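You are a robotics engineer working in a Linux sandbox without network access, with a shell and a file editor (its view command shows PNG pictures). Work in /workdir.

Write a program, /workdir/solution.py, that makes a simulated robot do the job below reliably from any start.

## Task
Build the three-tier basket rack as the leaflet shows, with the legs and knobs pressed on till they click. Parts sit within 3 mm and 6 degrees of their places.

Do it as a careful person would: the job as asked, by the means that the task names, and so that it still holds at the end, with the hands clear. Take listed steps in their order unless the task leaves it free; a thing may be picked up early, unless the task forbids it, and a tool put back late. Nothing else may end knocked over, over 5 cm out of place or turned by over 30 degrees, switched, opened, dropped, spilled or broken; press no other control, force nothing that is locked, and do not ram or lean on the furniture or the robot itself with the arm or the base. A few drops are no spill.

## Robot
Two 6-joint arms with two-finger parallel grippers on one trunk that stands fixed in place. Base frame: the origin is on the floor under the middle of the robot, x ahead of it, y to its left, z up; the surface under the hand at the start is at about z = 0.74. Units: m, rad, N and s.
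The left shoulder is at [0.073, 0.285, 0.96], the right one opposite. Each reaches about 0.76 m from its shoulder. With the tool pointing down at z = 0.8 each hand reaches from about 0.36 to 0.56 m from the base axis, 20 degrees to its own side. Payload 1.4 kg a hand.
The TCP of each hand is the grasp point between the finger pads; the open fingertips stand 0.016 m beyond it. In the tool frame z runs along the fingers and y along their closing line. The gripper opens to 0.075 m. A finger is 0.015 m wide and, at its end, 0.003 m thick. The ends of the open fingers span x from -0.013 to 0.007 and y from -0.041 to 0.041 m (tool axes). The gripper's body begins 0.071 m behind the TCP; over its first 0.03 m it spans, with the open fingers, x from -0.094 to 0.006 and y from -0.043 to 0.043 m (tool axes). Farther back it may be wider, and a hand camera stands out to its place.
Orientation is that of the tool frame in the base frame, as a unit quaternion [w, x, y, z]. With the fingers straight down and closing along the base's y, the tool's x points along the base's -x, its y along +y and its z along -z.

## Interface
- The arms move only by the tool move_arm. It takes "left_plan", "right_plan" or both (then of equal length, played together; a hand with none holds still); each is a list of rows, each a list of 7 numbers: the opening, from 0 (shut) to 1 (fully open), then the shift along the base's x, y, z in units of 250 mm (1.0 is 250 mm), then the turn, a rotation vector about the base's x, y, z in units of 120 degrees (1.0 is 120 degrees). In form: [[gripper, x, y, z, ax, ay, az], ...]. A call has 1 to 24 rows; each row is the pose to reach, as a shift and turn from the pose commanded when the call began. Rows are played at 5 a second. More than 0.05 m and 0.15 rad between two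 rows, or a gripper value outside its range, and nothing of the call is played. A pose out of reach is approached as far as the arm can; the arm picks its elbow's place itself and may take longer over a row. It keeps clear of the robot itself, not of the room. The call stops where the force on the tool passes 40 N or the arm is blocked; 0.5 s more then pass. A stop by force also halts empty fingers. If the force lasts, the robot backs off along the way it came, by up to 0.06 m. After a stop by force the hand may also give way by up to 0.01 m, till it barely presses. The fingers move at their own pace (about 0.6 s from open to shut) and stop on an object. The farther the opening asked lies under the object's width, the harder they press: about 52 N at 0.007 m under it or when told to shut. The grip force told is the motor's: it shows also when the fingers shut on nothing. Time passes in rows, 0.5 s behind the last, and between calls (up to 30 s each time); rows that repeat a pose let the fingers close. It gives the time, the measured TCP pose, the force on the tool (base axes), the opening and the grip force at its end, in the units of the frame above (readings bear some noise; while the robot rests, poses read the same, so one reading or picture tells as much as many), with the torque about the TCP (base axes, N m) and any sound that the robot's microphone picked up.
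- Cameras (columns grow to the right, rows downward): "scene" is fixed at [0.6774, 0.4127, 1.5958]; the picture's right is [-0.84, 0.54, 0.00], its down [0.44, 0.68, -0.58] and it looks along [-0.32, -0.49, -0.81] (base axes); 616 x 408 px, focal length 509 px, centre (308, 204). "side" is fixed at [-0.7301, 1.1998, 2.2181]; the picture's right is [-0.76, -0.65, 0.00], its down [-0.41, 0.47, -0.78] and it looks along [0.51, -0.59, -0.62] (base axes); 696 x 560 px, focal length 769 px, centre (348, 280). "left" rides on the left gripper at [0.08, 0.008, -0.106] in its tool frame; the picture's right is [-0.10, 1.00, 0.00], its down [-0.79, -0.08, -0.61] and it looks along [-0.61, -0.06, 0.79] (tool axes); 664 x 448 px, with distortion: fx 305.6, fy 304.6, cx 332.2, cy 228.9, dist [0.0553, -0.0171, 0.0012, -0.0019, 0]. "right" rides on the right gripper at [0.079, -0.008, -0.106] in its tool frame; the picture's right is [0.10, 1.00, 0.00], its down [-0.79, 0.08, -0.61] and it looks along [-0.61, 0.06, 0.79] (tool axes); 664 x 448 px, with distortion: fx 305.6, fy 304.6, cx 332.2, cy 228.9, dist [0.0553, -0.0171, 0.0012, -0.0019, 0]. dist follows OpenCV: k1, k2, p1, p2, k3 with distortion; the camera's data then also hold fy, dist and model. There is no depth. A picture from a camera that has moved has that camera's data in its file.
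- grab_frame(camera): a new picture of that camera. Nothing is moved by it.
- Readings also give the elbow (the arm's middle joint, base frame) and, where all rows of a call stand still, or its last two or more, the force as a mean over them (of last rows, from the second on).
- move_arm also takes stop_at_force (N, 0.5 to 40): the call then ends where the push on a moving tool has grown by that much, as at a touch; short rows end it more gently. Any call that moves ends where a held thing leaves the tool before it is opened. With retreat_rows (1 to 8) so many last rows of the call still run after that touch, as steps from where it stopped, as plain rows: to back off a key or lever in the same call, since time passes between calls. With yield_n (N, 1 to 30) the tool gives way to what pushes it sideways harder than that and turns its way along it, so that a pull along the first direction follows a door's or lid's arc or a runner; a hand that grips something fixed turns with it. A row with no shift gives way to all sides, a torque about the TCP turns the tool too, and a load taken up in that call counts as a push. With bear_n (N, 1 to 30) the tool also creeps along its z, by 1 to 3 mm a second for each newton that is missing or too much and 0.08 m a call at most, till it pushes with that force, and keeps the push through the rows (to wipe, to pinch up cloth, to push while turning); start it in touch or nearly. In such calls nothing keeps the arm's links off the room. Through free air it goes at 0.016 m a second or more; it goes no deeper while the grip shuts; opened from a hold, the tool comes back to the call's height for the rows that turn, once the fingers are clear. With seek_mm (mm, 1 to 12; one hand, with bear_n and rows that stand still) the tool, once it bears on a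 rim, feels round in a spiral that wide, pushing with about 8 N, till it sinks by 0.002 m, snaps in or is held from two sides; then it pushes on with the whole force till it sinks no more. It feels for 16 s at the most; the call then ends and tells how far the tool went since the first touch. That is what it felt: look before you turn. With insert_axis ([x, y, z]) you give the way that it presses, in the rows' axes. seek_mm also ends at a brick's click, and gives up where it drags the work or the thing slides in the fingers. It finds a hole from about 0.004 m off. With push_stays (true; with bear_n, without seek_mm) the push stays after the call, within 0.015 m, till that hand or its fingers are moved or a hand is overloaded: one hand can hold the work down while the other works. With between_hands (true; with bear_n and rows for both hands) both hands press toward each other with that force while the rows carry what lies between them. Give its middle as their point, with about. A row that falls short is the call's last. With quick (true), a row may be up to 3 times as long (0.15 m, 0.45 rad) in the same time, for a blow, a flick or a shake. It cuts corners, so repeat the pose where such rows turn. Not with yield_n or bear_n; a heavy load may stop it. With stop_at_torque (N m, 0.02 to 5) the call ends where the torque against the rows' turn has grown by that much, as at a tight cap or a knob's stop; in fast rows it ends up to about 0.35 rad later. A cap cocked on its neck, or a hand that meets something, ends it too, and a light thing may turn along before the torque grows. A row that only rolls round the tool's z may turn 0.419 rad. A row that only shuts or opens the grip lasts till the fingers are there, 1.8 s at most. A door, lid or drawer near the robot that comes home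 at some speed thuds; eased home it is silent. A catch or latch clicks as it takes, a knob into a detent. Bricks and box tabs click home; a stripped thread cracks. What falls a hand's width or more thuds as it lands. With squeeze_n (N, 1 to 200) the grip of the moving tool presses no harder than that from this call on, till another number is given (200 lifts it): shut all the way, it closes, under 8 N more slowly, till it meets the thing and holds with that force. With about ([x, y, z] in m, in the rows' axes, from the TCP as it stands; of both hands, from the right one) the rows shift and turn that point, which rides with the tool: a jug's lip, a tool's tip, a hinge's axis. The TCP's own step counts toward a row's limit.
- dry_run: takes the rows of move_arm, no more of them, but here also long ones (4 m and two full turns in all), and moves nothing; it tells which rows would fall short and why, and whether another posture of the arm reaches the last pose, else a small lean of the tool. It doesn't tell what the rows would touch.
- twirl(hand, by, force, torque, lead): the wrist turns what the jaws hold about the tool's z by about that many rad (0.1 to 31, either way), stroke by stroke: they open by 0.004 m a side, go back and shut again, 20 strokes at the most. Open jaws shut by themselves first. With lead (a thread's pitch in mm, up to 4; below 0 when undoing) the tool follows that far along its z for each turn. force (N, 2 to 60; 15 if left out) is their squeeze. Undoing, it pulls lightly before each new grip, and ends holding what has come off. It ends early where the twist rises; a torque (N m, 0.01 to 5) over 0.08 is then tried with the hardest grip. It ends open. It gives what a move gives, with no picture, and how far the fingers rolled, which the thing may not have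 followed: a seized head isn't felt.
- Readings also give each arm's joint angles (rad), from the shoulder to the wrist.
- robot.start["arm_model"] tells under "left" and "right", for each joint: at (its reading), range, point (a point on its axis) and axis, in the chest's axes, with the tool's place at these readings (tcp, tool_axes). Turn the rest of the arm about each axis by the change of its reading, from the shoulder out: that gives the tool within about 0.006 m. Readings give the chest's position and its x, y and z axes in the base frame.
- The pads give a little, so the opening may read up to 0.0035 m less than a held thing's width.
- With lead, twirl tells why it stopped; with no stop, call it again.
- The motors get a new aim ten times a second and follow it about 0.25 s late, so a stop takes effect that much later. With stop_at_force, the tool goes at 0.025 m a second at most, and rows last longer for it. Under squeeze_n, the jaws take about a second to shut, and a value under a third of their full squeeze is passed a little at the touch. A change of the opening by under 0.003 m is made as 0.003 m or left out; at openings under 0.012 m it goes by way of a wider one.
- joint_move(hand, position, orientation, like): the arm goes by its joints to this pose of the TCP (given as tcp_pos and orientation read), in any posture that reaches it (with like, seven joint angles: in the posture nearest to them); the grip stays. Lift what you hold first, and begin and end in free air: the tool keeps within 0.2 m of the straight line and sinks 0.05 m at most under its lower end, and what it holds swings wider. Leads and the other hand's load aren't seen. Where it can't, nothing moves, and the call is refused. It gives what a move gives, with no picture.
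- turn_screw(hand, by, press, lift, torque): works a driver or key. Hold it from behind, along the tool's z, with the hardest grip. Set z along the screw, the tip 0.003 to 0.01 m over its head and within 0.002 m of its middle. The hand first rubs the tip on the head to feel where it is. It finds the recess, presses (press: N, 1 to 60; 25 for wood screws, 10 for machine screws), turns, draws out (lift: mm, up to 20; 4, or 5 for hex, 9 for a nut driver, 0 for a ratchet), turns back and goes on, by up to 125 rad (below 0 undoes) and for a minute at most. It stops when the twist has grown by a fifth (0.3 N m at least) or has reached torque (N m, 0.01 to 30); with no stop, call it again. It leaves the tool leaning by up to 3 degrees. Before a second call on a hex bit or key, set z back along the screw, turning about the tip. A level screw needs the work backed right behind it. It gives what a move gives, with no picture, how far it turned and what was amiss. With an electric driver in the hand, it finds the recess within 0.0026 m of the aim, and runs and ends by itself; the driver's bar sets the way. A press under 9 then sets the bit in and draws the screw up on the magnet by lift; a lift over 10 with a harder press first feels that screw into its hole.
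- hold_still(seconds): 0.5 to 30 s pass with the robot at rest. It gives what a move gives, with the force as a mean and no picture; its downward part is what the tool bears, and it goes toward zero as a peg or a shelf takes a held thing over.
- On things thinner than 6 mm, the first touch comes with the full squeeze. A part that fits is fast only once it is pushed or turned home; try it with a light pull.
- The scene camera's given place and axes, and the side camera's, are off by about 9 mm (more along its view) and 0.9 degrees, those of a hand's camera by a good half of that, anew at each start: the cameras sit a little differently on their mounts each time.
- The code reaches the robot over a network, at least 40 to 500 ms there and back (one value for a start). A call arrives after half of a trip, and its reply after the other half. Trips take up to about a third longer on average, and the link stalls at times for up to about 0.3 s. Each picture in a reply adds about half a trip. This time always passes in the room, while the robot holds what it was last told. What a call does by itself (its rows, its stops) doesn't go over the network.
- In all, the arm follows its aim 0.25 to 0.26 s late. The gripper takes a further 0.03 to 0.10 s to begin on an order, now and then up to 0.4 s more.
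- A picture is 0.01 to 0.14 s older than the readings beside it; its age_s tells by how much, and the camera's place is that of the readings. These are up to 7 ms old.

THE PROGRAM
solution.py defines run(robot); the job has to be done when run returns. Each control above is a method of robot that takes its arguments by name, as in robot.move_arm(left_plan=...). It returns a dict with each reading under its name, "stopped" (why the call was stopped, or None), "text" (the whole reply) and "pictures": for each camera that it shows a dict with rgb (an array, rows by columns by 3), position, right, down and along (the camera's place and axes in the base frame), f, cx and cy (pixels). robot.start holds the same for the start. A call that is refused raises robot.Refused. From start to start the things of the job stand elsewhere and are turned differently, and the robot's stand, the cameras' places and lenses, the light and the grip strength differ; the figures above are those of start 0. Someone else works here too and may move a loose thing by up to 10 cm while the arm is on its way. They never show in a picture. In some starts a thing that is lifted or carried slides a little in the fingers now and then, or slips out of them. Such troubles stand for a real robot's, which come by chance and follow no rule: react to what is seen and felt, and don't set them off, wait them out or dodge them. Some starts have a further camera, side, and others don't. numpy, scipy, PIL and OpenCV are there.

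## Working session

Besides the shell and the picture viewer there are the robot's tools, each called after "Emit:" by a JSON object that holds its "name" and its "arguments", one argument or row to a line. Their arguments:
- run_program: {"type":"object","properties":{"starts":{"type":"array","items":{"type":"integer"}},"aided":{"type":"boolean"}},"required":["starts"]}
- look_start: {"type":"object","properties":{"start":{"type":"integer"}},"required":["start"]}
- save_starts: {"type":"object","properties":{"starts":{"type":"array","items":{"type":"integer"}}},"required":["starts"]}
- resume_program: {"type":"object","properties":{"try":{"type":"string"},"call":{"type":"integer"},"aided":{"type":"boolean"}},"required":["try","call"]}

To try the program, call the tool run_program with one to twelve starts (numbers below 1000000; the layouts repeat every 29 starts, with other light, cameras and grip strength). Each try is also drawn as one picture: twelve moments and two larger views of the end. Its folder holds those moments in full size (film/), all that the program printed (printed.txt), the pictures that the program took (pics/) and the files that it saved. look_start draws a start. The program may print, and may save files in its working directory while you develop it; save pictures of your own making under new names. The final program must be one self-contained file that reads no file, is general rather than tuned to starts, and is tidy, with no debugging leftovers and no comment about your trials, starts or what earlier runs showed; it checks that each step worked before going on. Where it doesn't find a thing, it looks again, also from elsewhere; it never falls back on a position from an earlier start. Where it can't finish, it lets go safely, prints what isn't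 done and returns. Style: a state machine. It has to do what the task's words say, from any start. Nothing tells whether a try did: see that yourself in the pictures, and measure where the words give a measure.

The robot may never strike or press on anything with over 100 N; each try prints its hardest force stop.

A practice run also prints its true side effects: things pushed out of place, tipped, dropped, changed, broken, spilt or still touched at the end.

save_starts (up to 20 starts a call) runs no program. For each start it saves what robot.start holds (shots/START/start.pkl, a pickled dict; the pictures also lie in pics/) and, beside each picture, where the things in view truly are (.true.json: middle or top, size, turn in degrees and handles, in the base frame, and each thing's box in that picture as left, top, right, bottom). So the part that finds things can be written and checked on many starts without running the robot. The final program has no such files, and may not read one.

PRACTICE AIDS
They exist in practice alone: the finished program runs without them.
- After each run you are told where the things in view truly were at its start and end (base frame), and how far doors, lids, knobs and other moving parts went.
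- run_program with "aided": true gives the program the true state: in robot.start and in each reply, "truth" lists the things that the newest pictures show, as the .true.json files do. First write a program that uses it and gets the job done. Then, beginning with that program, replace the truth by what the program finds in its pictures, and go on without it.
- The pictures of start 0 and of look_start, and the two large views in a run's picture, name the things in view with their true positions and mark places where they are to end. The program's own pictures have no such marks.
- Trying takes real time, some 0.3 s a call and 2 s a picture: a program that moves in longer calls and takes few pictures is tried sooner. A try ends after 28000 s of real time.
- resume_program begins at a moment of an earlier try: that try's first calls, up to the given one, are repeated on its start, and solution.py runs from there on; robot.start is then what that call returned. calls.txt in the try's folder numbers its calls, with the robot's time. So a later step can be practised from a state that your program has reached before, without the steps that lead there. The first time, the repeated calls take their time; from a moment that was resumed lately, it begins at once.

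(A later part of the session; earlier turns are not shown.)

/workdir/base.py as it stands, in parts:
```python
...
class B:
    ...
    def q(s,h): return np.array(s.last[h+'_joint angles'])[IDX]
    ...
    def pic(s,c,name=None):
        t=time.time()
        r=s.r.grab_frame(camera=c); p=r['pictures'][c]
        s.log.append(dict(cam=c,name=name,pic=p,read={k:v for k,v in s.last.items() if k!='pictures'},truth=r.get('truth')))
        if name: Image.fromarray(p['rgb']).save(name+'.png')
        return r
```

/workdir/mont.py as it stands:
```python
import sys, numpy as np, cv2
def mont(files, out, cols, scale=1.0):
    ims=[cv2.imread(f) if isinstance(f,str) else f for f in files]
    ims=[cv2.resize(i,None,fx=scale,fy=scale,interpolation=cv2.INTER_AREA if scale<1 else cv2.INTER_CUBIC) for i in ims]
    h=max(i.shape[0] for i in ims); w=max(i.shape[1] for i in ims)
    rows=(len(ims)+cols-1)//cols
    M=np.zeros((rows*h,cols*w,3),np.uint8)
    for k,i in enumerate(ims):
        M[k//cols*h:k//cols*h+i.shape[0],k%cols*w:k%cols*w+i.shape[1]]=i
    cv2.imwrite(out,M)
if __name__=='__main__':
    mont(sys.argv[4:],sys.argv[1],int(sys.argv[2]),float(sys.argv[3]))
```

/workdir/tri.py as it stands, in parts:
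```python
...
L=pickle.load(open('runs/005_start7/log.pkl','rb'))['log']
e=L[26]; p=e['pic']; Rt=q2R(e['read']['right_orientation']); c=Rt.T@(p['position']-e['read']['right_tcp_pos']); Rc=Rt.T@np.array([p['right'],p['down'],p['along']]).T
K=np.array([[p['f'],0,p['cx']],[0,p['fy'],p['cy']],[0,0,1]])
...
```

View /workdir/tmp/a.png

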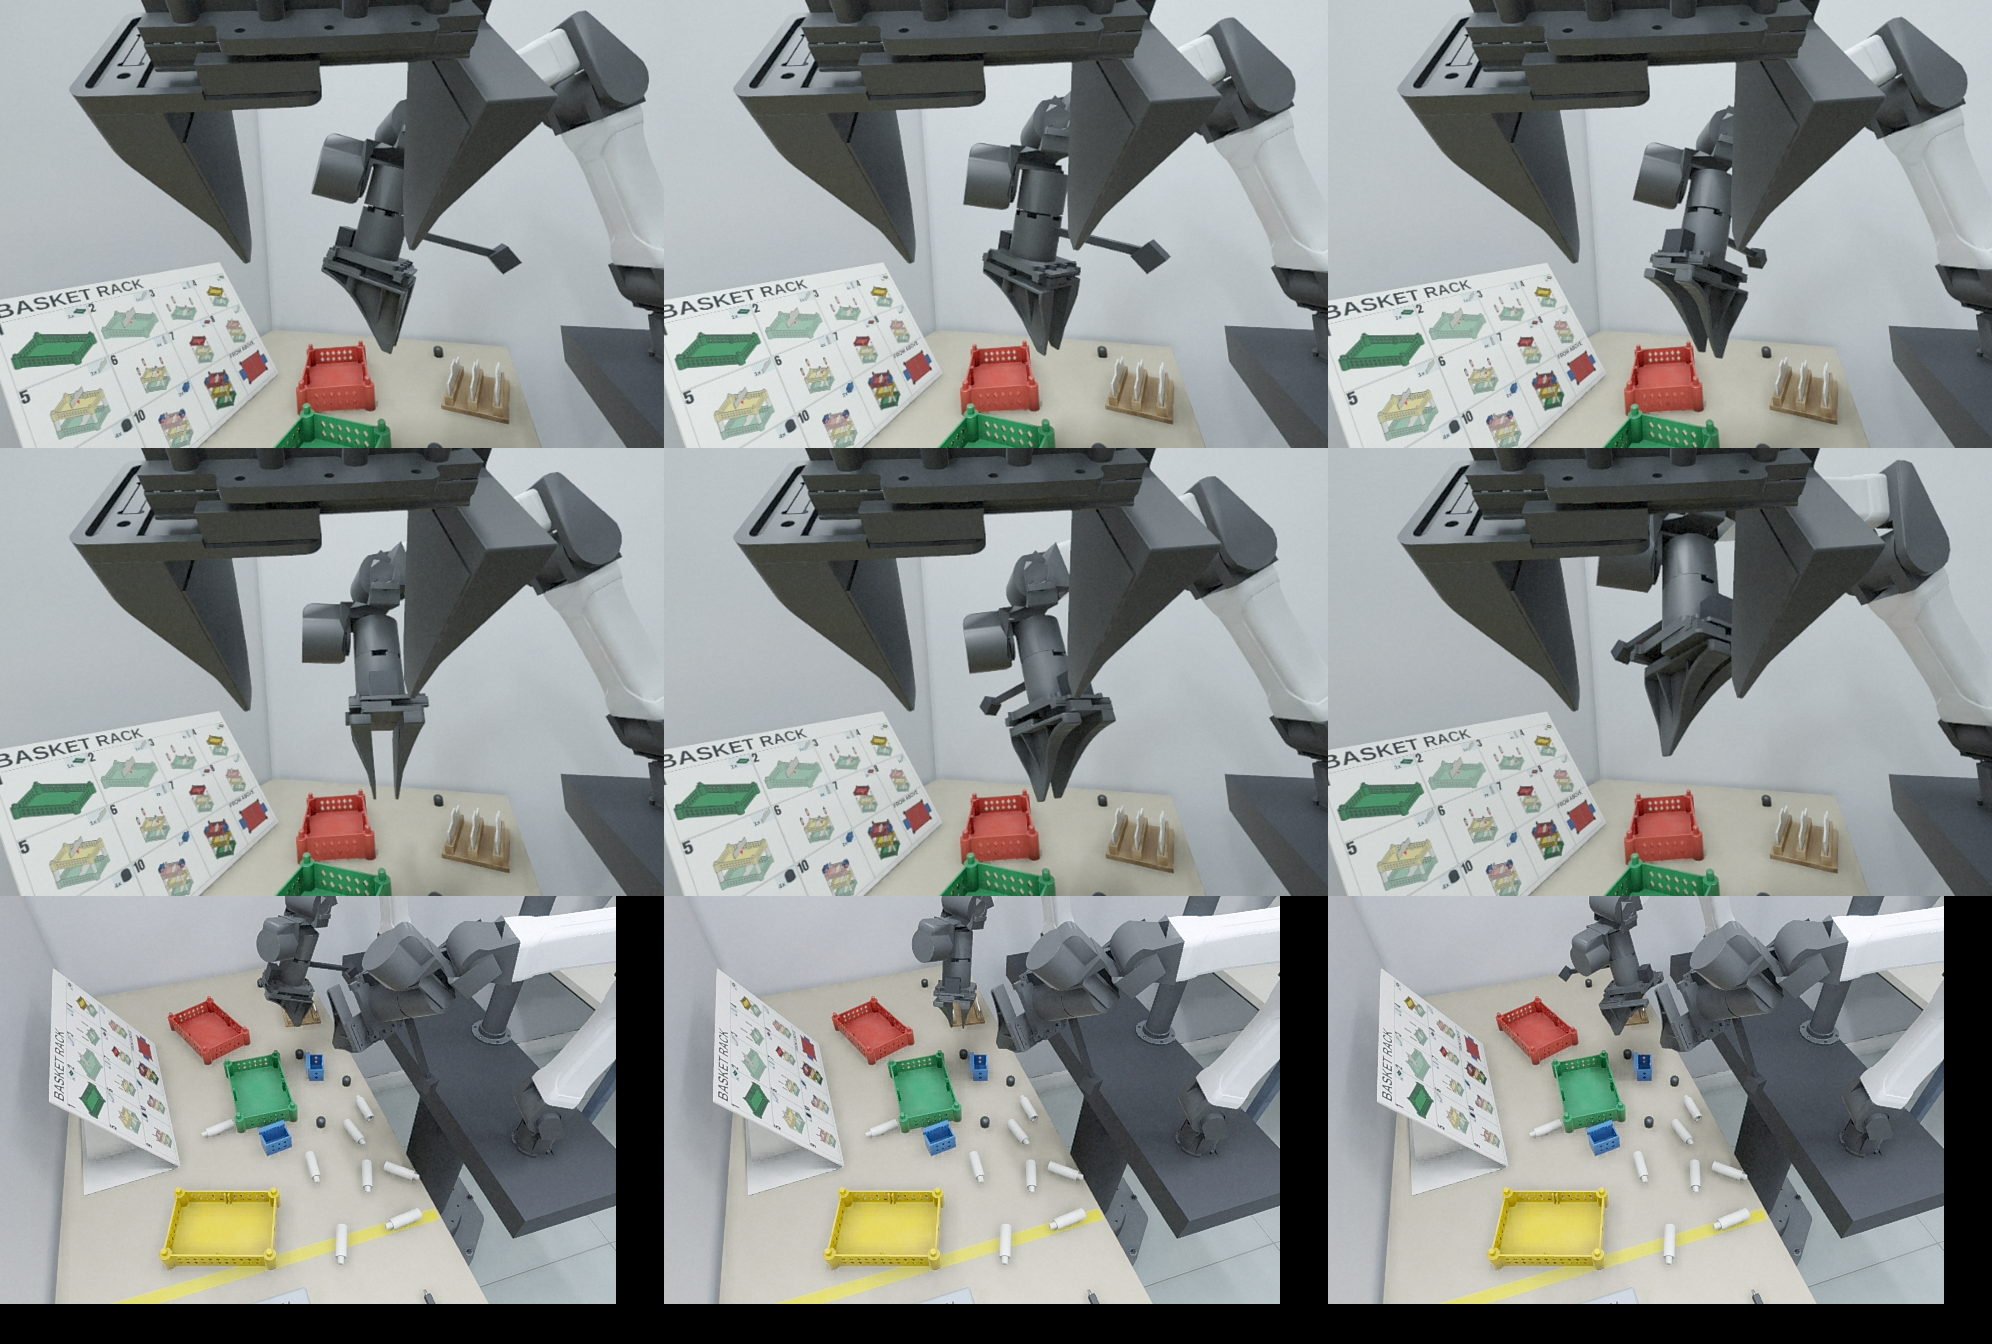

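```bash
cd /workdir; cat > src/a_geom.py <<'E'
import math

import cv2
import numpy as np
from scipy import ndimage
from scipy.spatial import ConvexHull
from scipy.spatial.transform import Rotation

cv2.setNumThreads(1)
MM = 0.001
DEG = math.pi / 180
EX, EY, EZ = np.eye(3)


# ---------------------------------------------------------------- geometry

def unit(v):
    return v / np.maximum(np.linalg.norm(v, axis=-1, keepdims=True), 1e-12)


def cross(a, b):
    a, b = np.asarray(a), np.asarray(b)
    return np.stack([a[..., 1] * b[..., 2] - a[..., 2] * b[..., 1], a[..., 2] * b[..., 0] - a[..., 0] * b[..., 2],
                     a[..., 0] * b[..., 1] - a[..., 1] * b[..., 0]], -1)


def rot(v):
    """Rotation matrix of a rotation vector."""
    x, y, z = v
    angle = math.sqrt(x * x + y * y + z * z)
    if angle < 1e-12:
        return np.eye(3)
    k = np.array([[0, -z, y], [z, 0, -x], [-y, x, 0]]) / angle
    return np.eye(3) + math.sin(angle) * k + (1 - math.cos(angle)) * k @ k


def rotvec(r):
    """Rotation vector of a rotation matrix."""
    v = np.array([r[2, 1] - r[1, 2], r[0, 2] - r[2, 0], r[1, 0] - r[0, 1]]) / 2
    s, c = math.sqrt(v @ v), (r[0, 0] + r[1, 1] + r[2, 2] - 1) / 2
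    if s < 1e-6:
        return v if c > 0 else Rotation.from_matrix(r).as_rotvec()
    return v * (math.atan2(s, c) / s)


def pose(p=(0, 0, 0), r=None):
    t = np.eye(4)
    t[:3, 3] = p
    if r is not None:
        t[:3, :3] = r
    return t


def flat_pose(x, y, z, yaw):
    return pose((x, y, z), rot(EZ * yaw))


def inv(t):
    return pose(-t[:3, :3].T @ t[:3, 3], t[:3, :3].T)


def apply(t, points):
    return np.asarray(points) @ t[:3, :3].T + t[:3, 3]


def nudge(t, d):
    """Pose t shifted by d[:3] and turned about its own origin by d[3:], both in its parent's axes."""
    return pose(t[:3, 3] + d[:3], rot(d[3:]) @ t[:3, :3])


def gap(a, b):
    """The nudge that takes pose b to pose a."""
    return np.concatenate([a[:3, 3] - b[:3, 3], rotvec(a[:3, :3] @ b[:3, :3].T)])


def yaw_of(t):
    return math.atan2(t[1, 0], t[0, 0])


def wrap(angle, period=2 * math.pi):
    return (angle + period / 2) % period - period / 2


def angle_between(a, b):
    return math.atan2(np.linalg.norm(cross(a, b)), np.dot(a, b))


def turn_onto(a, b):
    """The least rotation that takes direction a to direction b."""
    return rot(unit(cross(a, b)) * angle_between(a, b))


def quaternion_pose(position, q):
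    return pose(position, Rotation.from_quat([q[1], q[2], q[3], q[0]]).as_matrix())


E
cat > src/b_shape.py <<'E'
# ---------------------------------------------------------------- shapes

class Shape:
    """A union of convex solids and upright cylinders, with sample points on its edges (sizes in mm)."""

    def __init__(self, step=2.0):
        self.step = step
        self.hulls, self.cylinders, self.corners = [], [], []
        self.points, self.tangents, self.limbs = [], [], []

    def line(self, a, b):
        a, b = np.array(a, float), np.array(b, float)
        n = int(np.linalg.norm(b - a) / self.step)
        for k in range(n):
            self.points.append(a + (b - a) * (k + 0.5) / n)
            self.tangents.append(unit(b - a))

    def circle(self, x, y, z, radius):
        n = int(2 * math.pi * radius / self.step * 1.3)
        for a in np.arange(n) * 2 * math.pi / n:
            self.points.append([x + radius * math.cos(a), y + radius * math.sin(a), z])
            self.tangents.append([-math.sin(a), math.cos(a), 0])

    def hull(self, corners):
        corners = np.array(corners, float)
        planes = ConvexHull(corners).equations
        self.hulls.append(planes[np.unique(planes.round(4), axis=0, return_index=True)[1]])
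        self.corners.append(corners)

    def prism(self, near, far, edges=True):
        self.hull(list(near) + list(far))
        for k in range(len(near) if edges else 0):
            self.line(near[k - 1], near[k])
            self.line(far[k - 1], far[k])
            self.line(near[k], far[k])

    def box(self, xs, ys, zs, edges=True):
        ring = [(xs[0], ys[0]), (xs[1], ys[0]), (xs[1], ys[1]), (xs[0], ys[1])]
        self.prism([(x, y, zs[0]) for x, y in ring], [(x, y, zs[1]) for x, y in ring], edges)

    def cylinder(self, x, y, zs, radius, rims=(True, True)):
        self.cylinders.append((x, y, zs[0], zs[1], radius))
        self.corners.append([(x + i * radius, y + j * radius, z) for i in (-1, 1) for j in (-1, 1) for z in zs])
        n = int((zs[1] - zs[0]) / self.step * 1.3)
        self.limbs += [(x, y, zs[0] + (zs[1] - zs[0]) * (k + 0.5) / n, radius, 0.0) for k in range(n)]
        for z, rim in zip(zs, rims):
            if rim:
                self.circle(x, y, z, radius)

    def finish(self):
        most = max([len(h) for h in self.hulls], default=0)
        self.hulls = np.array([np.vstack([h] + [h[:1]] * (most - len(h))) * [1, 1, 1, MM] for h in self.hulls])
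        self.cylinders = np.array(self.cylinders, float).reshape(-1, 5) * MM
        self.points = np.array(self.points, float).reshape(-1, 3) * MM
        self.tangents = np.array(self.tangents, float).reshape(-1, 3)
        self.limbs = np.array(self.limbs, float).reshape(-1, 5) * [MM, MM, MM, MM, 1]
        self.corners = np.vstack(self.corners) * MM
        self.low, self.high = self.corners.min(0), self.corners.max(0)
        self.middle = (self.low + self.high) / 2
        self.radius = np.linalg.norm(self.high - self.middle)
        return self

    def edges(self, eye):
        """Points and tangents of the sharp edges, and of the round surfaces' outlines as seen from eye."""
        points, tangents = [self.points], [self.tangents]
        if len(self.limbs):
            axis, radius, slope = self.limbs[:, :3], self.limbs[:, 3], self.limbs[:, 4]
            to_eye = eye - axis
            reach = np.maximum(np.hypot(to_eye[:, 0], to_eye[:, 1]), 1e-6)
            u = to_eye * [1, 1, 0] / reach[:, None]
            cos = (radius + slope * to_eye[:, 2]) / reach
            seen = np.abs(cos) < 1
            sin = np.sqrt(np.maximum(1 - cos * cos, 0))
            for side in (-1, 1):
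                out = u * cos[:, None] + side * cross(EZ, u) * sin[:, None]
                points.append((axis + out * radius[:, None])[seen])
                tangents.append(unit(EZ + out * slope[:, None])[seen])
        return np.vstack(points), np.vstack(tangents)

    def hit(self, eye, rays):
        """For each ray eye + t * ray, the least t at which it meets the shape (inf for none)."""
        first = np.full(len(rays), np.inf)
        to_middle = self.middle - eye
        miss = to_middle @ to_middle - (rays @ to_middle) ** 2 / (rays * rays).sum(1)
        near = np.flatnonzero(miss < self.radius ** 2)
        if not len(near):
            return first
        d = rays[near]
        best = np.full(len(d), np.inf)
        with np.errstate(divide="ignore", invalid="ignore"):
            for planes in self.hulls:
                rate = planes[:, :3] @ d.T
                t = -(planes[:, :3] @ eye + planes[:, 3])[:, None] / rate
                enter, leave = np.where(rate < 0, t, 0).max(0), np.where(rate > 0, t, np.inf).min(0)
                best = np.where(enter < leave, np.minimum(best, enter), best)
            a = d[:, 0] ** 2 + d[:, 1] ** 2
            for x, y, z0, z1, radius in self.cylinders:
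                ox, oy = eye[0] - x, eye[1] - y
                b = d[:, 0] * ox + d[:, 1] * oy
                root = np.sqrt(b * b - a * (ox * ox + oy * oy - radius * radius))
                t0, t1 = (z0 - eye[2]) / d[:, 2], (z1 - eye[2]) / d[:, 2]
                enter = np.maximum(np.maximum((-b - root) / a, np.minimum(t0, t1)), 0)
                leave = np.minimum((-b + root) / a, np.maximum(t0, t1))
                best = np.where(enter < leave, np.minimum(best, enter), best)
        first[near] = best
        return first

    def distance(self, points):
        """About how far each point lies outside the shape (below 0 inside)."""
        best = np.full(len(points), np.inf)
        for planes in self.hulls:
            depth = planes[:, :3] @ points.T + planes[:, 3:]
            most = depth.max(0)
            if len(planes) == 6:
                most = np.where(most > 0, np.sqrt((np.maximum(depth, 0) ** 2).sum(0)), most)
            best = np.minimum(best, most)
        for x, y, z0, z1, radius in self.cylinders:
            across = np.hypot(points[:, 0] - x, points[:, 1] - y) - radius
            along = np.maximum(z0 - points[:, 2], points[:, 2] - z1)
            best = np.minimum(best, np.where((across > 0) & (along > 0), np.hypot(across, along),
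                                             np.maximum(across, along)))
        return best


E
cat > vis0.py <<'E'
exec(open('/workdir/src/a_geom.py').read()); exec(open('/workdir/src/b_shape.py').read())
import pickle
np.set_printoptions(precision=4,suppress=True,linewidth=170)
def basket(a=90,b=60,r=11,H=44,rs=5.5,top=54,wx=91.5,wy=61.5,t=3,hw=44,fl=3,step=2.5,rib=None):
    s=Shape(step)
    for i in(-1,1):
        for j in(-1,1):
            s.cylinder(i*a,j*b,(0,H),r); s.cylinder(i*a,j*b,(H,top),rs)
        s.box((-a,a),sorted((i*wy,i*(wy-t))),(0,hw)); s.box(sorted((i*wx,i*(wx-t))),(-b,b),(0,hw))
    s.box((-wx+t,wx-t),(-wy+t,wy-t),(0,fl))
    return s.finish()
class Node:
    def __init__(s,T,sigma,parent=None):
        s.T=T.copy(); s.T0=T.copy(); s.info=np.diag(1/np.array(sigma,float)**2); s.parent=parent
    def world(s): return s.T if s.parent is None else s.parent.world()@s.T
    def chain(s): return [s]+(s.parent.chain() if s.parent else [])
class View(Node):
    def __init__(s,pic,T=None,sigma=(.01,)*3+(.06,)*3):
        Node.__init__(s,pose(pic['position'],Rotation.from_matrix(np.array([pic['right'],pic['down'],pic['along']]).T).as_matrix()) if T is None else T,sigma)
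        s.rgb=pic['rgb'].astype(np.float32); s.f=np.array([pic['f'],pic.get('fy',pic['f'])]); s.c=np.array([pic['cx'],pic['cy']])-0.5
        s.dist=np.array(pic.get('dist',np.zeros(5))); s.h,s.w=s.rgb.shape[:2]; s.blind=np.zeros((s.h,s.w),bool); s.maps={}
    def proj(s,X):
        z=np.maximum(X[:,2],1e-3); x=np.clip(X[:,0]/z,-1.6,1.6); y=np.clip(X[:,1]/z,-1.6,1.6); k1,k2,p1,p2,_=s.dist; r2=x*x+y*y; k=1+k1*r2+k2*r2*r2
        return np.stack([x*k+2*p1*x*y+p2*(r2+2*x*x),y*k+p1*(r2+2*y*y)+2*p2*x*y],1)*s.f+s.c
    def member(s,kind):
        if kind not in s.maps:
            im=cv2.GaussianBlur(s.rgb,(0,0),0.8); R,G,B=im[...,0],im[...,1],im[...,2]; S=R+G+B+25
            m={'green':lambda:((G-np.maximum(R,B))/S-0.04)/0.04,'red':lambda:((R-np.maximum(G,B))/S-0.13)/0.08,'yellow':lambda:((np.minimum(R,G*1.1)-B)/S-0.2)/0.06,'blue':lambda:((B-R)/S-0.13)/0.06}[kind]()
            s.maps[kind]=np.clip(m,-1,1).astype(np.float32)
        return s.maps[kind]
class Body(Node):
    def __init__(s,shape,kind,T,sigma,parent=None):
        Node.__init__(s,T,sigma,parent); s.shape=shape; s.kind=kind
def sample(img,U): return cv2.remap(img,U[...,0].astype(np.float32),U[...,1].astype(np.float32),cv2.INTER_LINEAR,borderMode=cv2.BORDER_REPLICATE)
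def visible(v,b,others,skip=1):
    Tco=inv(v.world())@b.world(); eye=inv(Tco)[:3,3]
    P,T=b.shape.edges(eye); P=P[::skip];T=T[::skip]; X=apply(Tco,P); u=v.proj(X)
    ok=(X[:,2]>0.02)&(u[:,0]>3)&(u[:,0]<v.w-4)&(u[:,1]>3)&(u[:,1]<v.h-4)
    ok[ok]=~v.blind[u[ok,1].astype(int),u[ok,0].astype(int)]
    P,T=P[ok],T[ok]; D=P-eye; L=np.linalg.norm(D,axis=1)
    ok=b.shape.hit(eye,D)>1-0.0005/L
    P,T,D,L=P[ok],T[ok],D[ok],L[ok]
    m=unit(cross(D,T))*(1.5*L/v.f[0])[:,None]
    a,c=np.isinf(b.shape.hit(eye,D+m)),np.isinf(b.shape.hit(eye,D-m))
    m[c]*=-1; outline=a^c; ok=np.ones(len(P),bool)
    for o in others:
        if o is b: continue
        To=inv(o.world())@b.world(); e=apply(To,eye)
        for k in(-1.5,1.5): ok&=o.shape.hit(e,(D+k*m)@To[:3,:3].T)>1
    P,T,m,outline=P[ok],T[ok],m[ok],outline[ok]
    u=v.proj(apply(Tco,P)); t=unit(v.proj(apply(Tco,P+1e-4*T))-u); n=np.stack([-t[:,1],t[:,0]],1)
    n*=np.sign((n*(v.proj(apply(Tco,P+m))-u)).sum(1))[:,None]
    return P,u,n,outline
def measure(v,b,others,L):
    P,u,n,out=visible(v,b,others,2 if L>6 else 1)
    if L>2.5: P,u,n,out=P[out],u[out],n[out],out[out]
    if len(P)==0: return P,u,n,np.zeros(0)
    if L>2.5:
        s=np.arange(-L-4,L+4.1,1.0); U=u[:,None]+n[:,None]*s[:,None]
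        M=sample(v.member(b.kind),U); M*=(sample((~v.blind).astype(np.float32),U)>0.99)&(U[...,0]>0)&(U[...,0]<v.w-1)&(U[...,1]>0)&(U[...,1]<v.h-1)
        C=np.cumsum(M,1); k=4
        sc=np.minimum(C[:,k:-k]-C[:,:-2*k],C[:,k:-k]-C[:,2*k:])/k; ss=s[k:-k]+0.5
        j=(sc-0.3*np.abs(ss)/L).argmax(1); ok=sc[np.arange(len(j)),j]>0.3; d=ss[j]; w=np.ones(len(P))
    else:
        s=np.arange(-L-1,L+1.1,0.5); t=np.stack([-n[:,1],n[:,0]],1); U=u[:,None]+n[:,None]*s[:,None]
        I=sum(sample(v.rgb,U+k*t[:,None]) for k in(-1,0,1))/3
        G=np.linalg.norm(I[:,2:]-I[:,:-2],axis=2); ss=s[1:-1]; i=np.arange(len(G))
        peak=(G[:,1:-1]>=G[:,2:])&(G[:,1:-1]>G[:,:-2])
        j=(G[:,1:-1]*peak*np.exp(-0.5*(ss[1:-1]/L)**2)).argmax(1)+1
        g0,g1,g2=G[i,j-1],G[i,j],G[i,j+1]; ok=peak[i,j-1]&(g1>8)
        d=ss[j]+0.25*(g0-g2)/np.minimum(g0-2*g1+g2,-1e-6); w=np.clip(g1/30,0,1)*np.where(out,1,0.5)
    return P[ok],(u+n*d[:,None])[ok],n[ok],w[ok]
def fit(views,bodies,ranges=(30,20,12,8,5,3,2,1.5,1.5),others=()):
    nodes=list(views)+list(bodies); ix={id(n):6*k for k,n in enumerate(nodes)}
    for L in ranges:
        M=[(v,b,*measure(v,b,list(bodies)+list(others),L)) for v in views for b in bodies]
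        for it in range(3):
            H=np.zeros((6*len(nodes),)*2); g=np.zeros(6*len(nodes)); stats=[]
            for n in nodes:
                i=ix[id(n)]; H[i:i+6,i:i+6]+=n.info; g[i:i+6]-=n.info@gap(n.T,n.T0)
            for v,b,P,u,n,w in M:
                if not len(P): continue
                Tw=v.world(); Xw=apply(b.world(),P); X=apply(inv(Tw),Xw); r=((u-v.proj(X))*n).sum(1)
                a=np.c_[n,-(n*X[:,:2]).sum(1)/X[:,2]]*(v.f[0]/X[:,2:])@Tw[:3,:3].T
                J=np.zeros((len(P),len(g)))
                for sg,ch in((1,b.chain()),(-1,v.chain())):
                    for k in ch:
                        Rp=np.eye(3) if k.parent is None else k.parent.world()[:3,:3]; i=ix[id(k)]
                        J[:,i:i+3]+=sg*a@Rp; J[:,i+3:i+6]+=sg*cross(Xw-k.world()[:3,3],a)@Rp
                sc=L*(0.5,0.35,0.25)[it]; W=w/(1+(r/sc)**2)**2/max(L/2,1)**2
                H+=J.T@(J*W[:,None]); g+=J.T@(W*r); stats.append((b.kind,len(r),np.mean(np.abs(r)<0.7).round(2),np.median(np.abs(r)).round(2)))
            d=np.linalg.solve(H,g)
            for n in nodes: n.T=nudge(n.T,d[ix[id(n)]:ix[id(n)]+6])
    return stats,M,H
def draw(v,bodies,s=2,others=()):
    im=cv2.resize(v.rgb[...,::-1].astype(np.uint8),None,fx=s,fy=s,interpolation=cv2.INTER_CUBIC)
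    for b in bodies:
        P,u,n,o=visible(v,b,list(bodies)+list(others))
        for p,k in zip(u,o): cv2.circle(im,(int(((p[0]+.5)*s-.5)*16),int(((p[1]+.5)*s-.5)*16)),12,(255,0,255) if k else (255,255,0),-1,cv2.LINE_AA,4)
    return im
E
cat > t1.py <<'E'
from vis0 import *
from mont import mont
import time
D=pickle.load(open('runs/005_start7/log.pkl','rb')); L=D['log']
tr=[t for t in D['start']['truth'] if t['name']=='rack basket']
sh=basket()
ims=[]
for i in (0,1,2,3,34,35):
    e=L[i]; v=View(e['pic'])
    dark=(cv2.GaussianBlur(v.rgb,(0,0),1).max(2)<75)&(np.ptp(cv2.GaussianBlur(v.rgb,(0,0),1),axis=2)<18); dark[:165]=0; dark[340:]=1
    v.blind=ndimage.binary_dilation(ndimage.binary_opening(dark,iterations=2),iterations=5)
    B=[Body(sh,k,flat_pose(*t['centre'][:2],0.74,t['yaw']*DEG),[.0005,.0005,1e-5,1e-5,1e-5,.005]) for k,t in zip(('green','yellow','red'),tr)]
    t=time.time(); st,M,H=fit([v],B); print(i,time.time()-t,st,gap(v.T,v.T0)*[1e3,1e3,1e3,57.3,57.3,57.3])
    ims.append(draw(v,B,1.5))
mont(ims,'tmp/a.png',2)
E
python3 t1.py
```

```text
0 0.08549046516418457 [('green', 582, np.float64(0.57), np.float64(0.56)), ('yellow', 715, np.float64(0.69), np.float64(0.47)), ('red', 77, np.float64(0.65), np.float64(0.44))] [-4.8324  1.381  -0.3917  1.2005 -2.0301  0.1672]
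1 0.06889986991882324 [('green', 537, np.float64(0.65), np.float64(0.4)), ('yellow', 89, np.float64(0.58), np.float64(0.39)), ('red', 189, np.float64(0.76), np.float64(0.33))] [-6.6543  1.2674 -0.4019 -0.4614 -2.8153  0.2067]
2 0.09263157844543457 [('green', 442, np.float64(0.6), np.float64(0.45)), ('yellow', 809, np.float64(0.6), np.float64(0.51)), ('red', 440, np.float64(0.63), np.float64(0.41))] [-3.8007 -1.7832 -1.5245  0.7092 -2.6804  0.0098]
3 0.05323958396911621 [('green', 26, np.float64(0.54), np.float64(0.66)), ('red', 612, np.float64(0.8), np.float64(0.23))] [ 5.6768  1.4301 -3.8716  0.9589 -0.0812  0.7942]
34 0.06833934783935547 [('green', 581, np.float64(0.69), np.float64(0.35)), ('red', 348, np.float64(0.57), np.float64(0.59))] [-2.2464 -2.8044 -9.0746 -1.8818 -0.9462  0.4095]
35 0.07432961463928223 [('green', 551, np.float64(0.67), np.float64(0.34)), ('yellow', 340, np.float64(0.69), np.float64(0.45)), ('red', 149, np.float64(0.58), np.float64(0.45))] [ 0.7368 -6.8248  4.183  -0.6023 -0.2059  0.8543]
```

View /workdir/tmp/a.png

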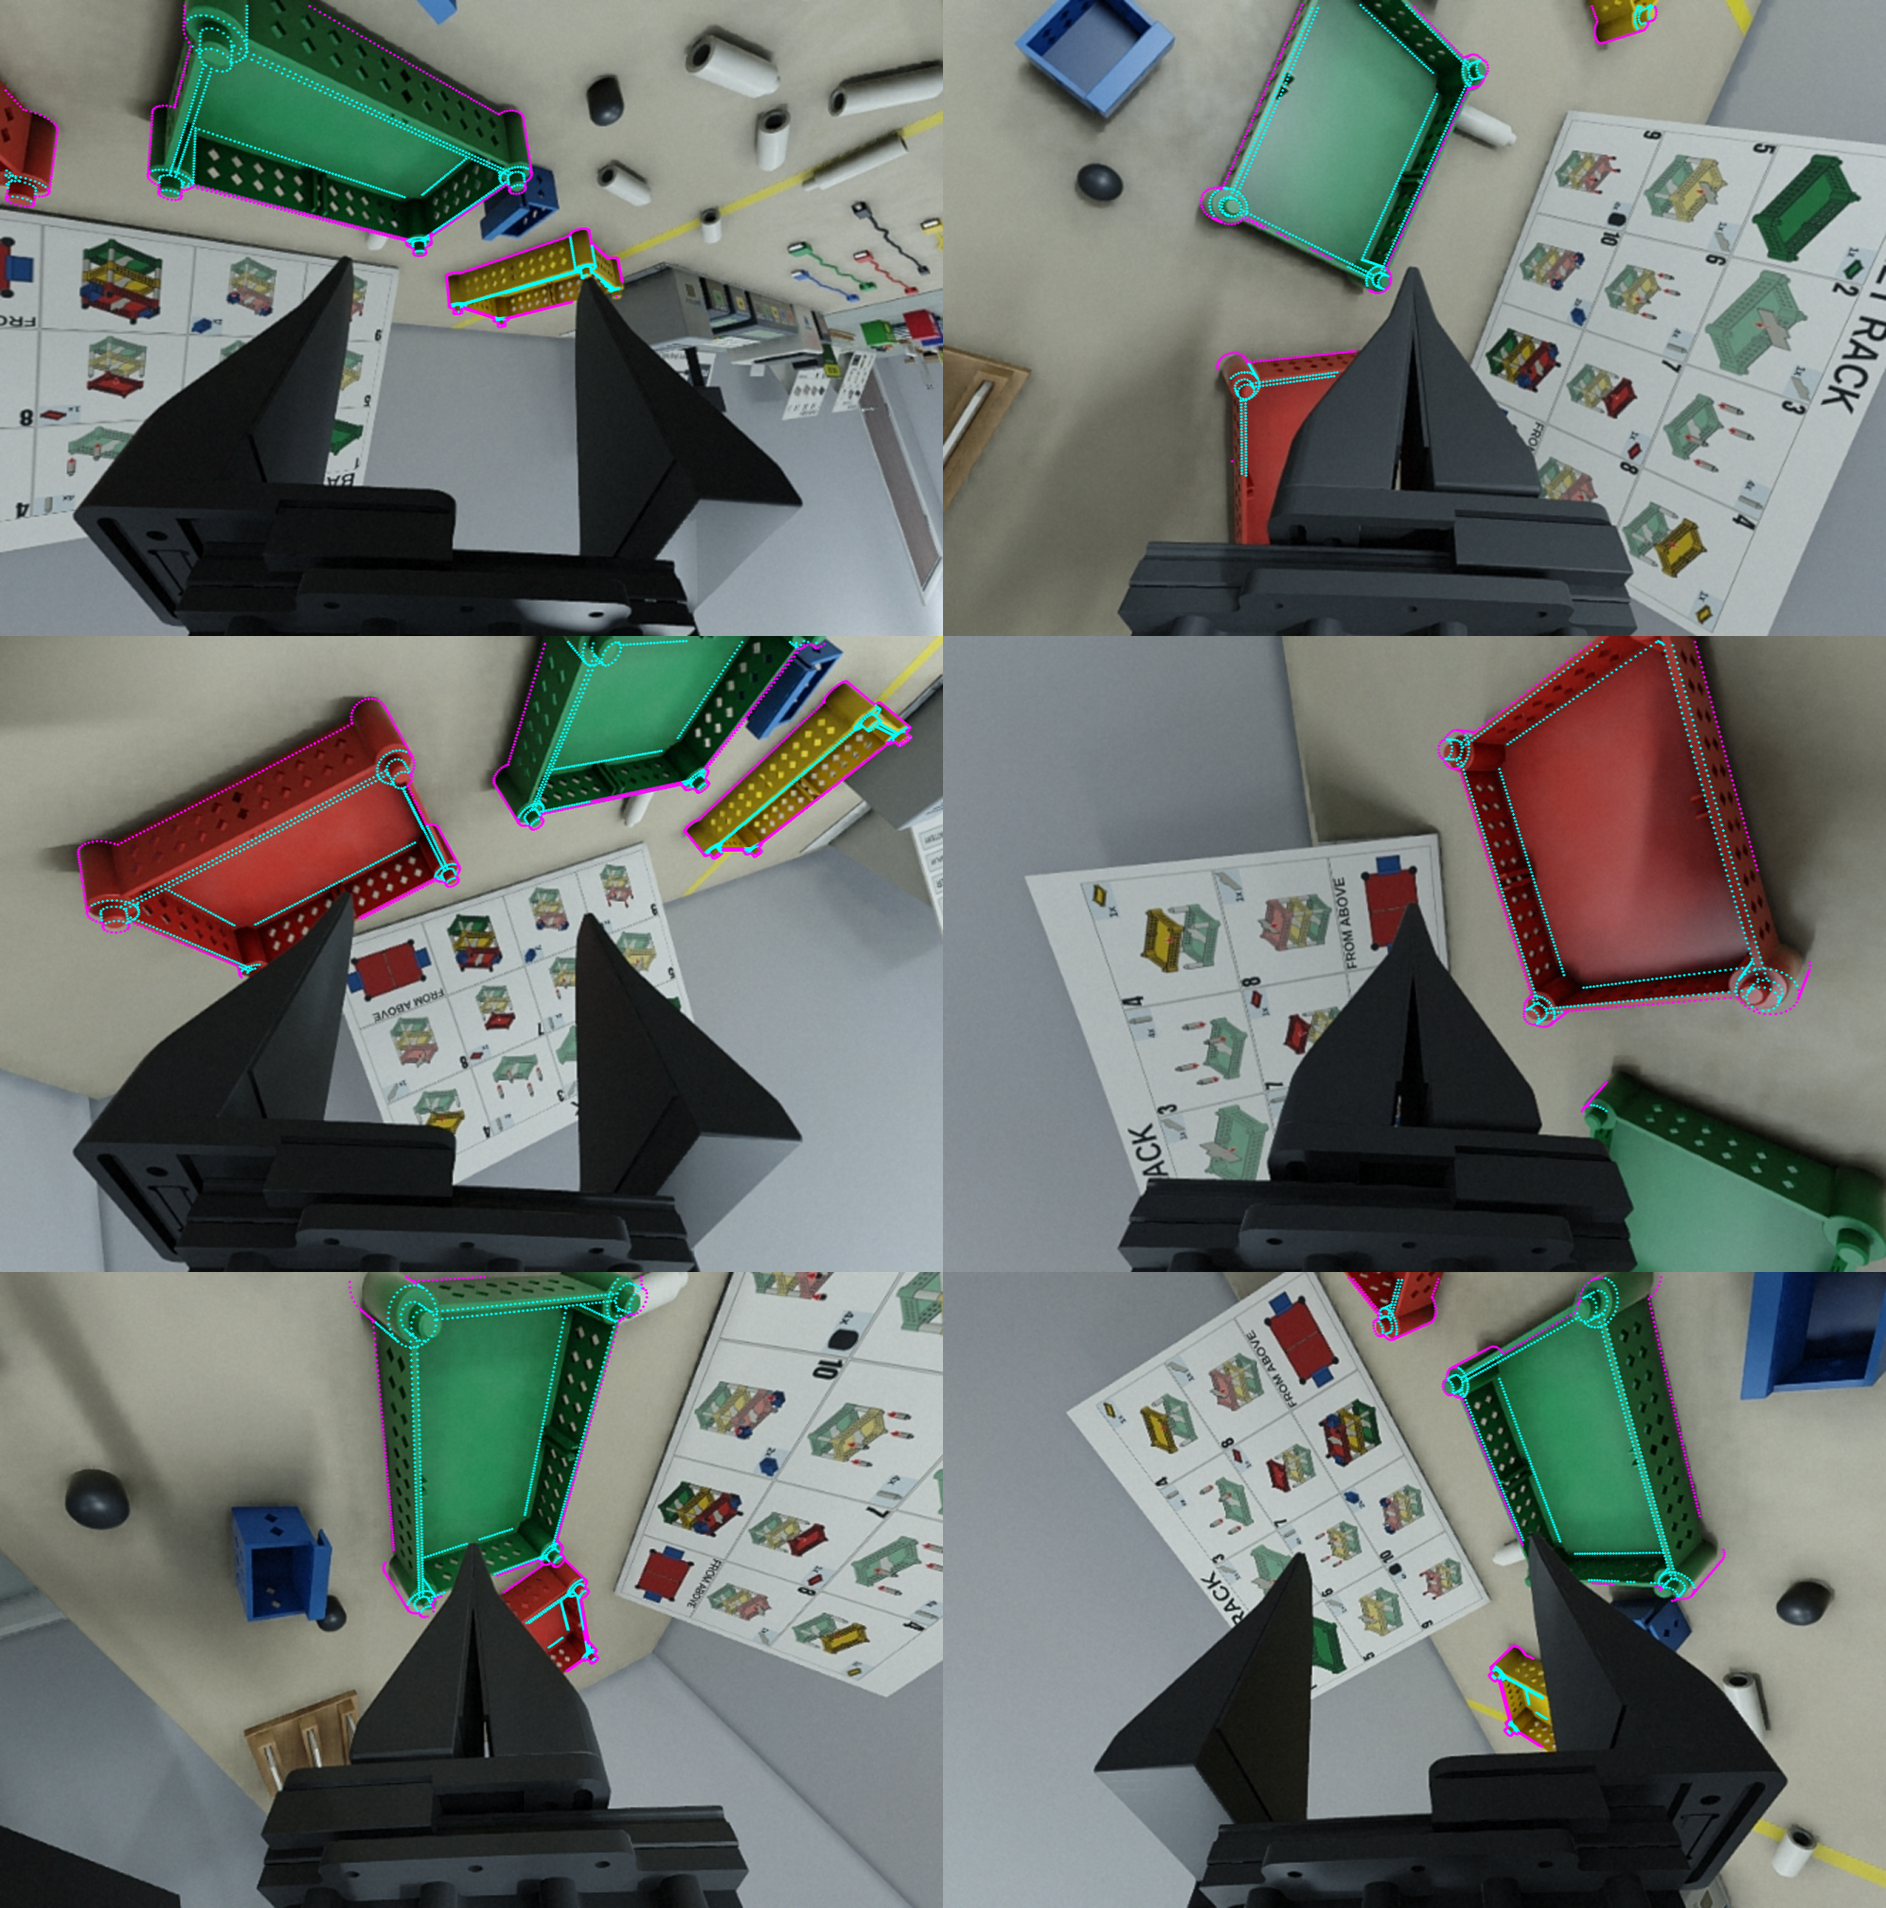

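```bash
cd /workdir; cat > fing.py <<'E'
from vis0 import *
from mont import mont
from scipy.optimize import least_squares
from scipy.sparse import lil_matrix
import glob
def mount(read,pic,h):
    return inv(quaternion_pose(read[h+'_tcp_pos'],read[h+'_orientation']))@View(pic).T
obs=[];M0=[]
def slim(v): 
    v.g=cv2.GaussianBlur(v.rgb.max(2),(0,0),0.5); v.rgb8=v.rgb.astype(np.uint8); v.rgb=None; return v
for s in range(29):
    st=pickle.load(open(f'shots/{s}/start.pkl','rb'))
    for h in('left','right'):
        M0.append(mount(st,st['pictures'][h],h)); obs.append((len(M0)-1,st[h+'_grip_width'],slim(View(st['pictures'][h]))))
for s in (4,7,13,20):
    D=pickle.load(open(f'runs/005_start{s}/log.pkl','rb'))
    for i,e in enumerate(D['log']):
        if i in list(range(26,31))+list(range(57,62))+[0,1,2,3,31,32,33,34]: obs.append((2*s+(e['cam']=='right'),e['read'][e['cam']+'_grip_width'],slim(View(e['pic']))))
    del D
Z=np.array([-60,-50,-40,-30,-20,-13,-5,3,10,15.])
th=np.r_[7.,np.interp(Z,[-62,-52,-16,16],[23,21,6.5,2.5]),np.interp(Z,[-60,-20,0,10,15],[-60,-30,-14,-8,-3]),16.,0]
n0=len(th)
def curves(th,w):
    xf=th[0]; yo=th[1:11]; xb=th[11:21]; out=[]
    z1=np.linspace(-58,13.5,60); z2=np.linspace(-40,13.5,40)
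    for sd in(-1,1):
        out.append(np.c_[xf+0*z1+th[22]*z1/60,sd*(w*500+np.interp(z1,Z,yo)),z1])
        out.append(np.c_[np.interp(z2,Z,xb),sd*(w*500+np.interp(z2,[-63,-20],[4.2,0])),z2])
        out.append(np.c_[np.full(4,xf-2),sd*(w*500+np.linspace(0.9,1.7,4)),np.full(4,th[21])])
    return [o*MM for o in out]
d=np.zeros((len(M0),6))
def pts(th,dd,o):
    return o[2].proj(apply(inv(nudge(M0[o[0]],dd)),np.vstack(curves(th,o[1]))))
def meas(o,L):
    v=o[2]; T=inv(nudge(M0[o[0]],d[o[0]])); U=[];N=[];K=[]
    cs=curves(th,o[1])
    for k,c in enumerate(cs):
        u=v.proj(apply(T,c)); t=unit(np.gradient(u,axis=0)); n=np.c_[-t[:,1],t[:,0]]
        sd=-1 if k<3 else 1
        want=[np.array([sd,-.5]),np.array([-sd,0]),np.array([0,-1])][k%3]
        n*=np.sign(n@want)[:,None]; U.append(u);N.append(n); K.append(np.full(len(u),k%3!=1 or o[1]>0.045))
    u=np.vstack(U);n=np.vstack(N);s=np.arange(-L-1,L+1.1,0.5)
    I=sample(v.g,u[:,None]+n[:,None]*s[:,None]); I=np.minimum(I,140 if L>3 else 255)
    G=(I[:,2:]-I[:,:-2])*(I[:,:-2]<125); j=G[:,1:-1].argmax(1)+1;i=np.arange(len(G)); g0,g1,g2=G[i,j-1],G[i,j],G[i,j+1]
    e=s[1:-1][j]+np.clip(0.25*(g0-g2)/np.minimum(g0-2*g1+g2,-1e-6),-.3,.3)
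    return u+n*e[:,None],n,(g1>18)&np.concatenate(K)
for L in(25,16,10,6,3,2,2):
    Ms=[meas(o,L) for o in obs]
    for it in range(3):
        N=n0+6*len(M0); H=np.zeros((N,N)); g=np.zeros(N); R=[]
        for o,(u,n,ok) in zip(obs,Ms):
            f=lambda th,dd:((pts(th,dd,o)-u)*n).sum(1)[ok]
            r=f(th,d[o[0]]); J=np.c_[np.array([(f(th+1e-3*e,d[o[0]])-r)/1e-3 for e in np.eye(n0)]).T,np.array([(f(th,d[o[0]]+1e-6*e)-r)/1e-6 for e in np.eye(6)]).T]
            W=1/(1+(r/(L*.35))**2)**2/max(L/4,.5)**2; ix=np.r_[:n0,n0+6*o[0]:n0+6*o[0]+6]
            H[np.ix_(ix,ix)]+=J.T@(J*W[:,None]); g[ix]-=J.T@(W*r); R.append(r)
        pr=np.r_[np.full(n0,1.0 if L<20 else 1e4),np.tile([1/.003**2]*3+[1/.006**2]*3,len(M0))]
        H+=np.diag(pr); g[n0:]-=pr[n0:]*d.ravel(); x=np.linalg.solve(H,g); th+=x[:n0]; d+=x[n0:].reshape(-1,6)
    print(L,np.median(np.abs(np.concatenate(R))),np.mean(np.abs(np.concatenate(R))<.6))
print(th[0],th[21:]);print(Z);print(th[1:11]);print(th[11:21]); S=[1e3]*3+[57.3]*3
for h in(0,1): print(d[h::2].mean(0)*S,d[h::2].std(0)*S,np.abs(d[h::2]).max(0)*S)
print([np.median(np.abs(r)).round(2) for r in R][:58:3])
pickle.dump([nudge(m,x) for m,x in zip(M0,d)],open('mounts.pkl','wb'))
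ims=[]
for o in [obs[i] for i in(0,11,62,64)]:
    im=cv2.resize(o[2].rgb8[150:,60:620,::-1],None,fx=1.7,fy=1.7)
    for p in pts(th,d[o[0]],o): cv2.circle(im,tuple(((p+.5-[60,150])*1.7*16-8).astype(int)),14,(255,0,255),-1,cv2.LINE_AA,4)
    ims.append(im)
mont(ims,'tmp/a.png',2)
E
time python3 fing.py
```

```text
25 0.9382923726053858 0.3527747654297704
16 0.3695047699207217 0.7013210531212206
10 0.3070739608013817 0.7529637786420506
6 0.26776783878571786 0.8015710545108308
3 0.20433233897362052 0.8259459982580083
2 0.18392181784720613 0.8311459353574927
2 0.18176735409741154 0.835859700760363
7.755509565545492 [14.9733 -0.6489]
[-60. -50. -40. -30. -20. -13.  -5.   3.  10.  15.]
[24.3213 20.7255 16.6338 12.5512  8.4043  5.9213  4.639   3.2604  2.0999 -3.8737]
[-60.     -52.5    -51.9263 -41.5935 -30.9799 -26.5062 -21.3911 -15.8134  -9.3107  -4.8538]
[-0.5112 -0.1568 -1.6491 -0.0725 -0.0436  0.0682] [4.6353 3.176  4.9674 0.2999 0.3493 0.2673] [ 9.8749  8.1501 11.7626  0.6947  0.9476  0.7139]
[ 0.57    0.0537  0.0509  0.1298 -0.0384  0.0819] [4.0884 3.1835 4.9101 0.2888 0.3506 0.353 ] [9.3958 9.2164 9.8036 0.7055 1.0128 0.8663]
[np.float64(0.11), np.float64(0.13), np.float64(0.12), np.float64(0.15), np.float64(0.15), np.float64(0.11), np.float64(0.11), np.float64(0.12), np.float64(0.12), np.float64(0.16), np.float64(0.15), np.float64(0.13), np.float64(0.15), np.float64(0.11), np.float64(0.14), np.float64(0.1), np.float64(0.15), np.float64(0.17), np.float64(0.12), np.float64(0.11)]
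real	0m15.511s
user	0m14.942s
sys	0m0.649s
```

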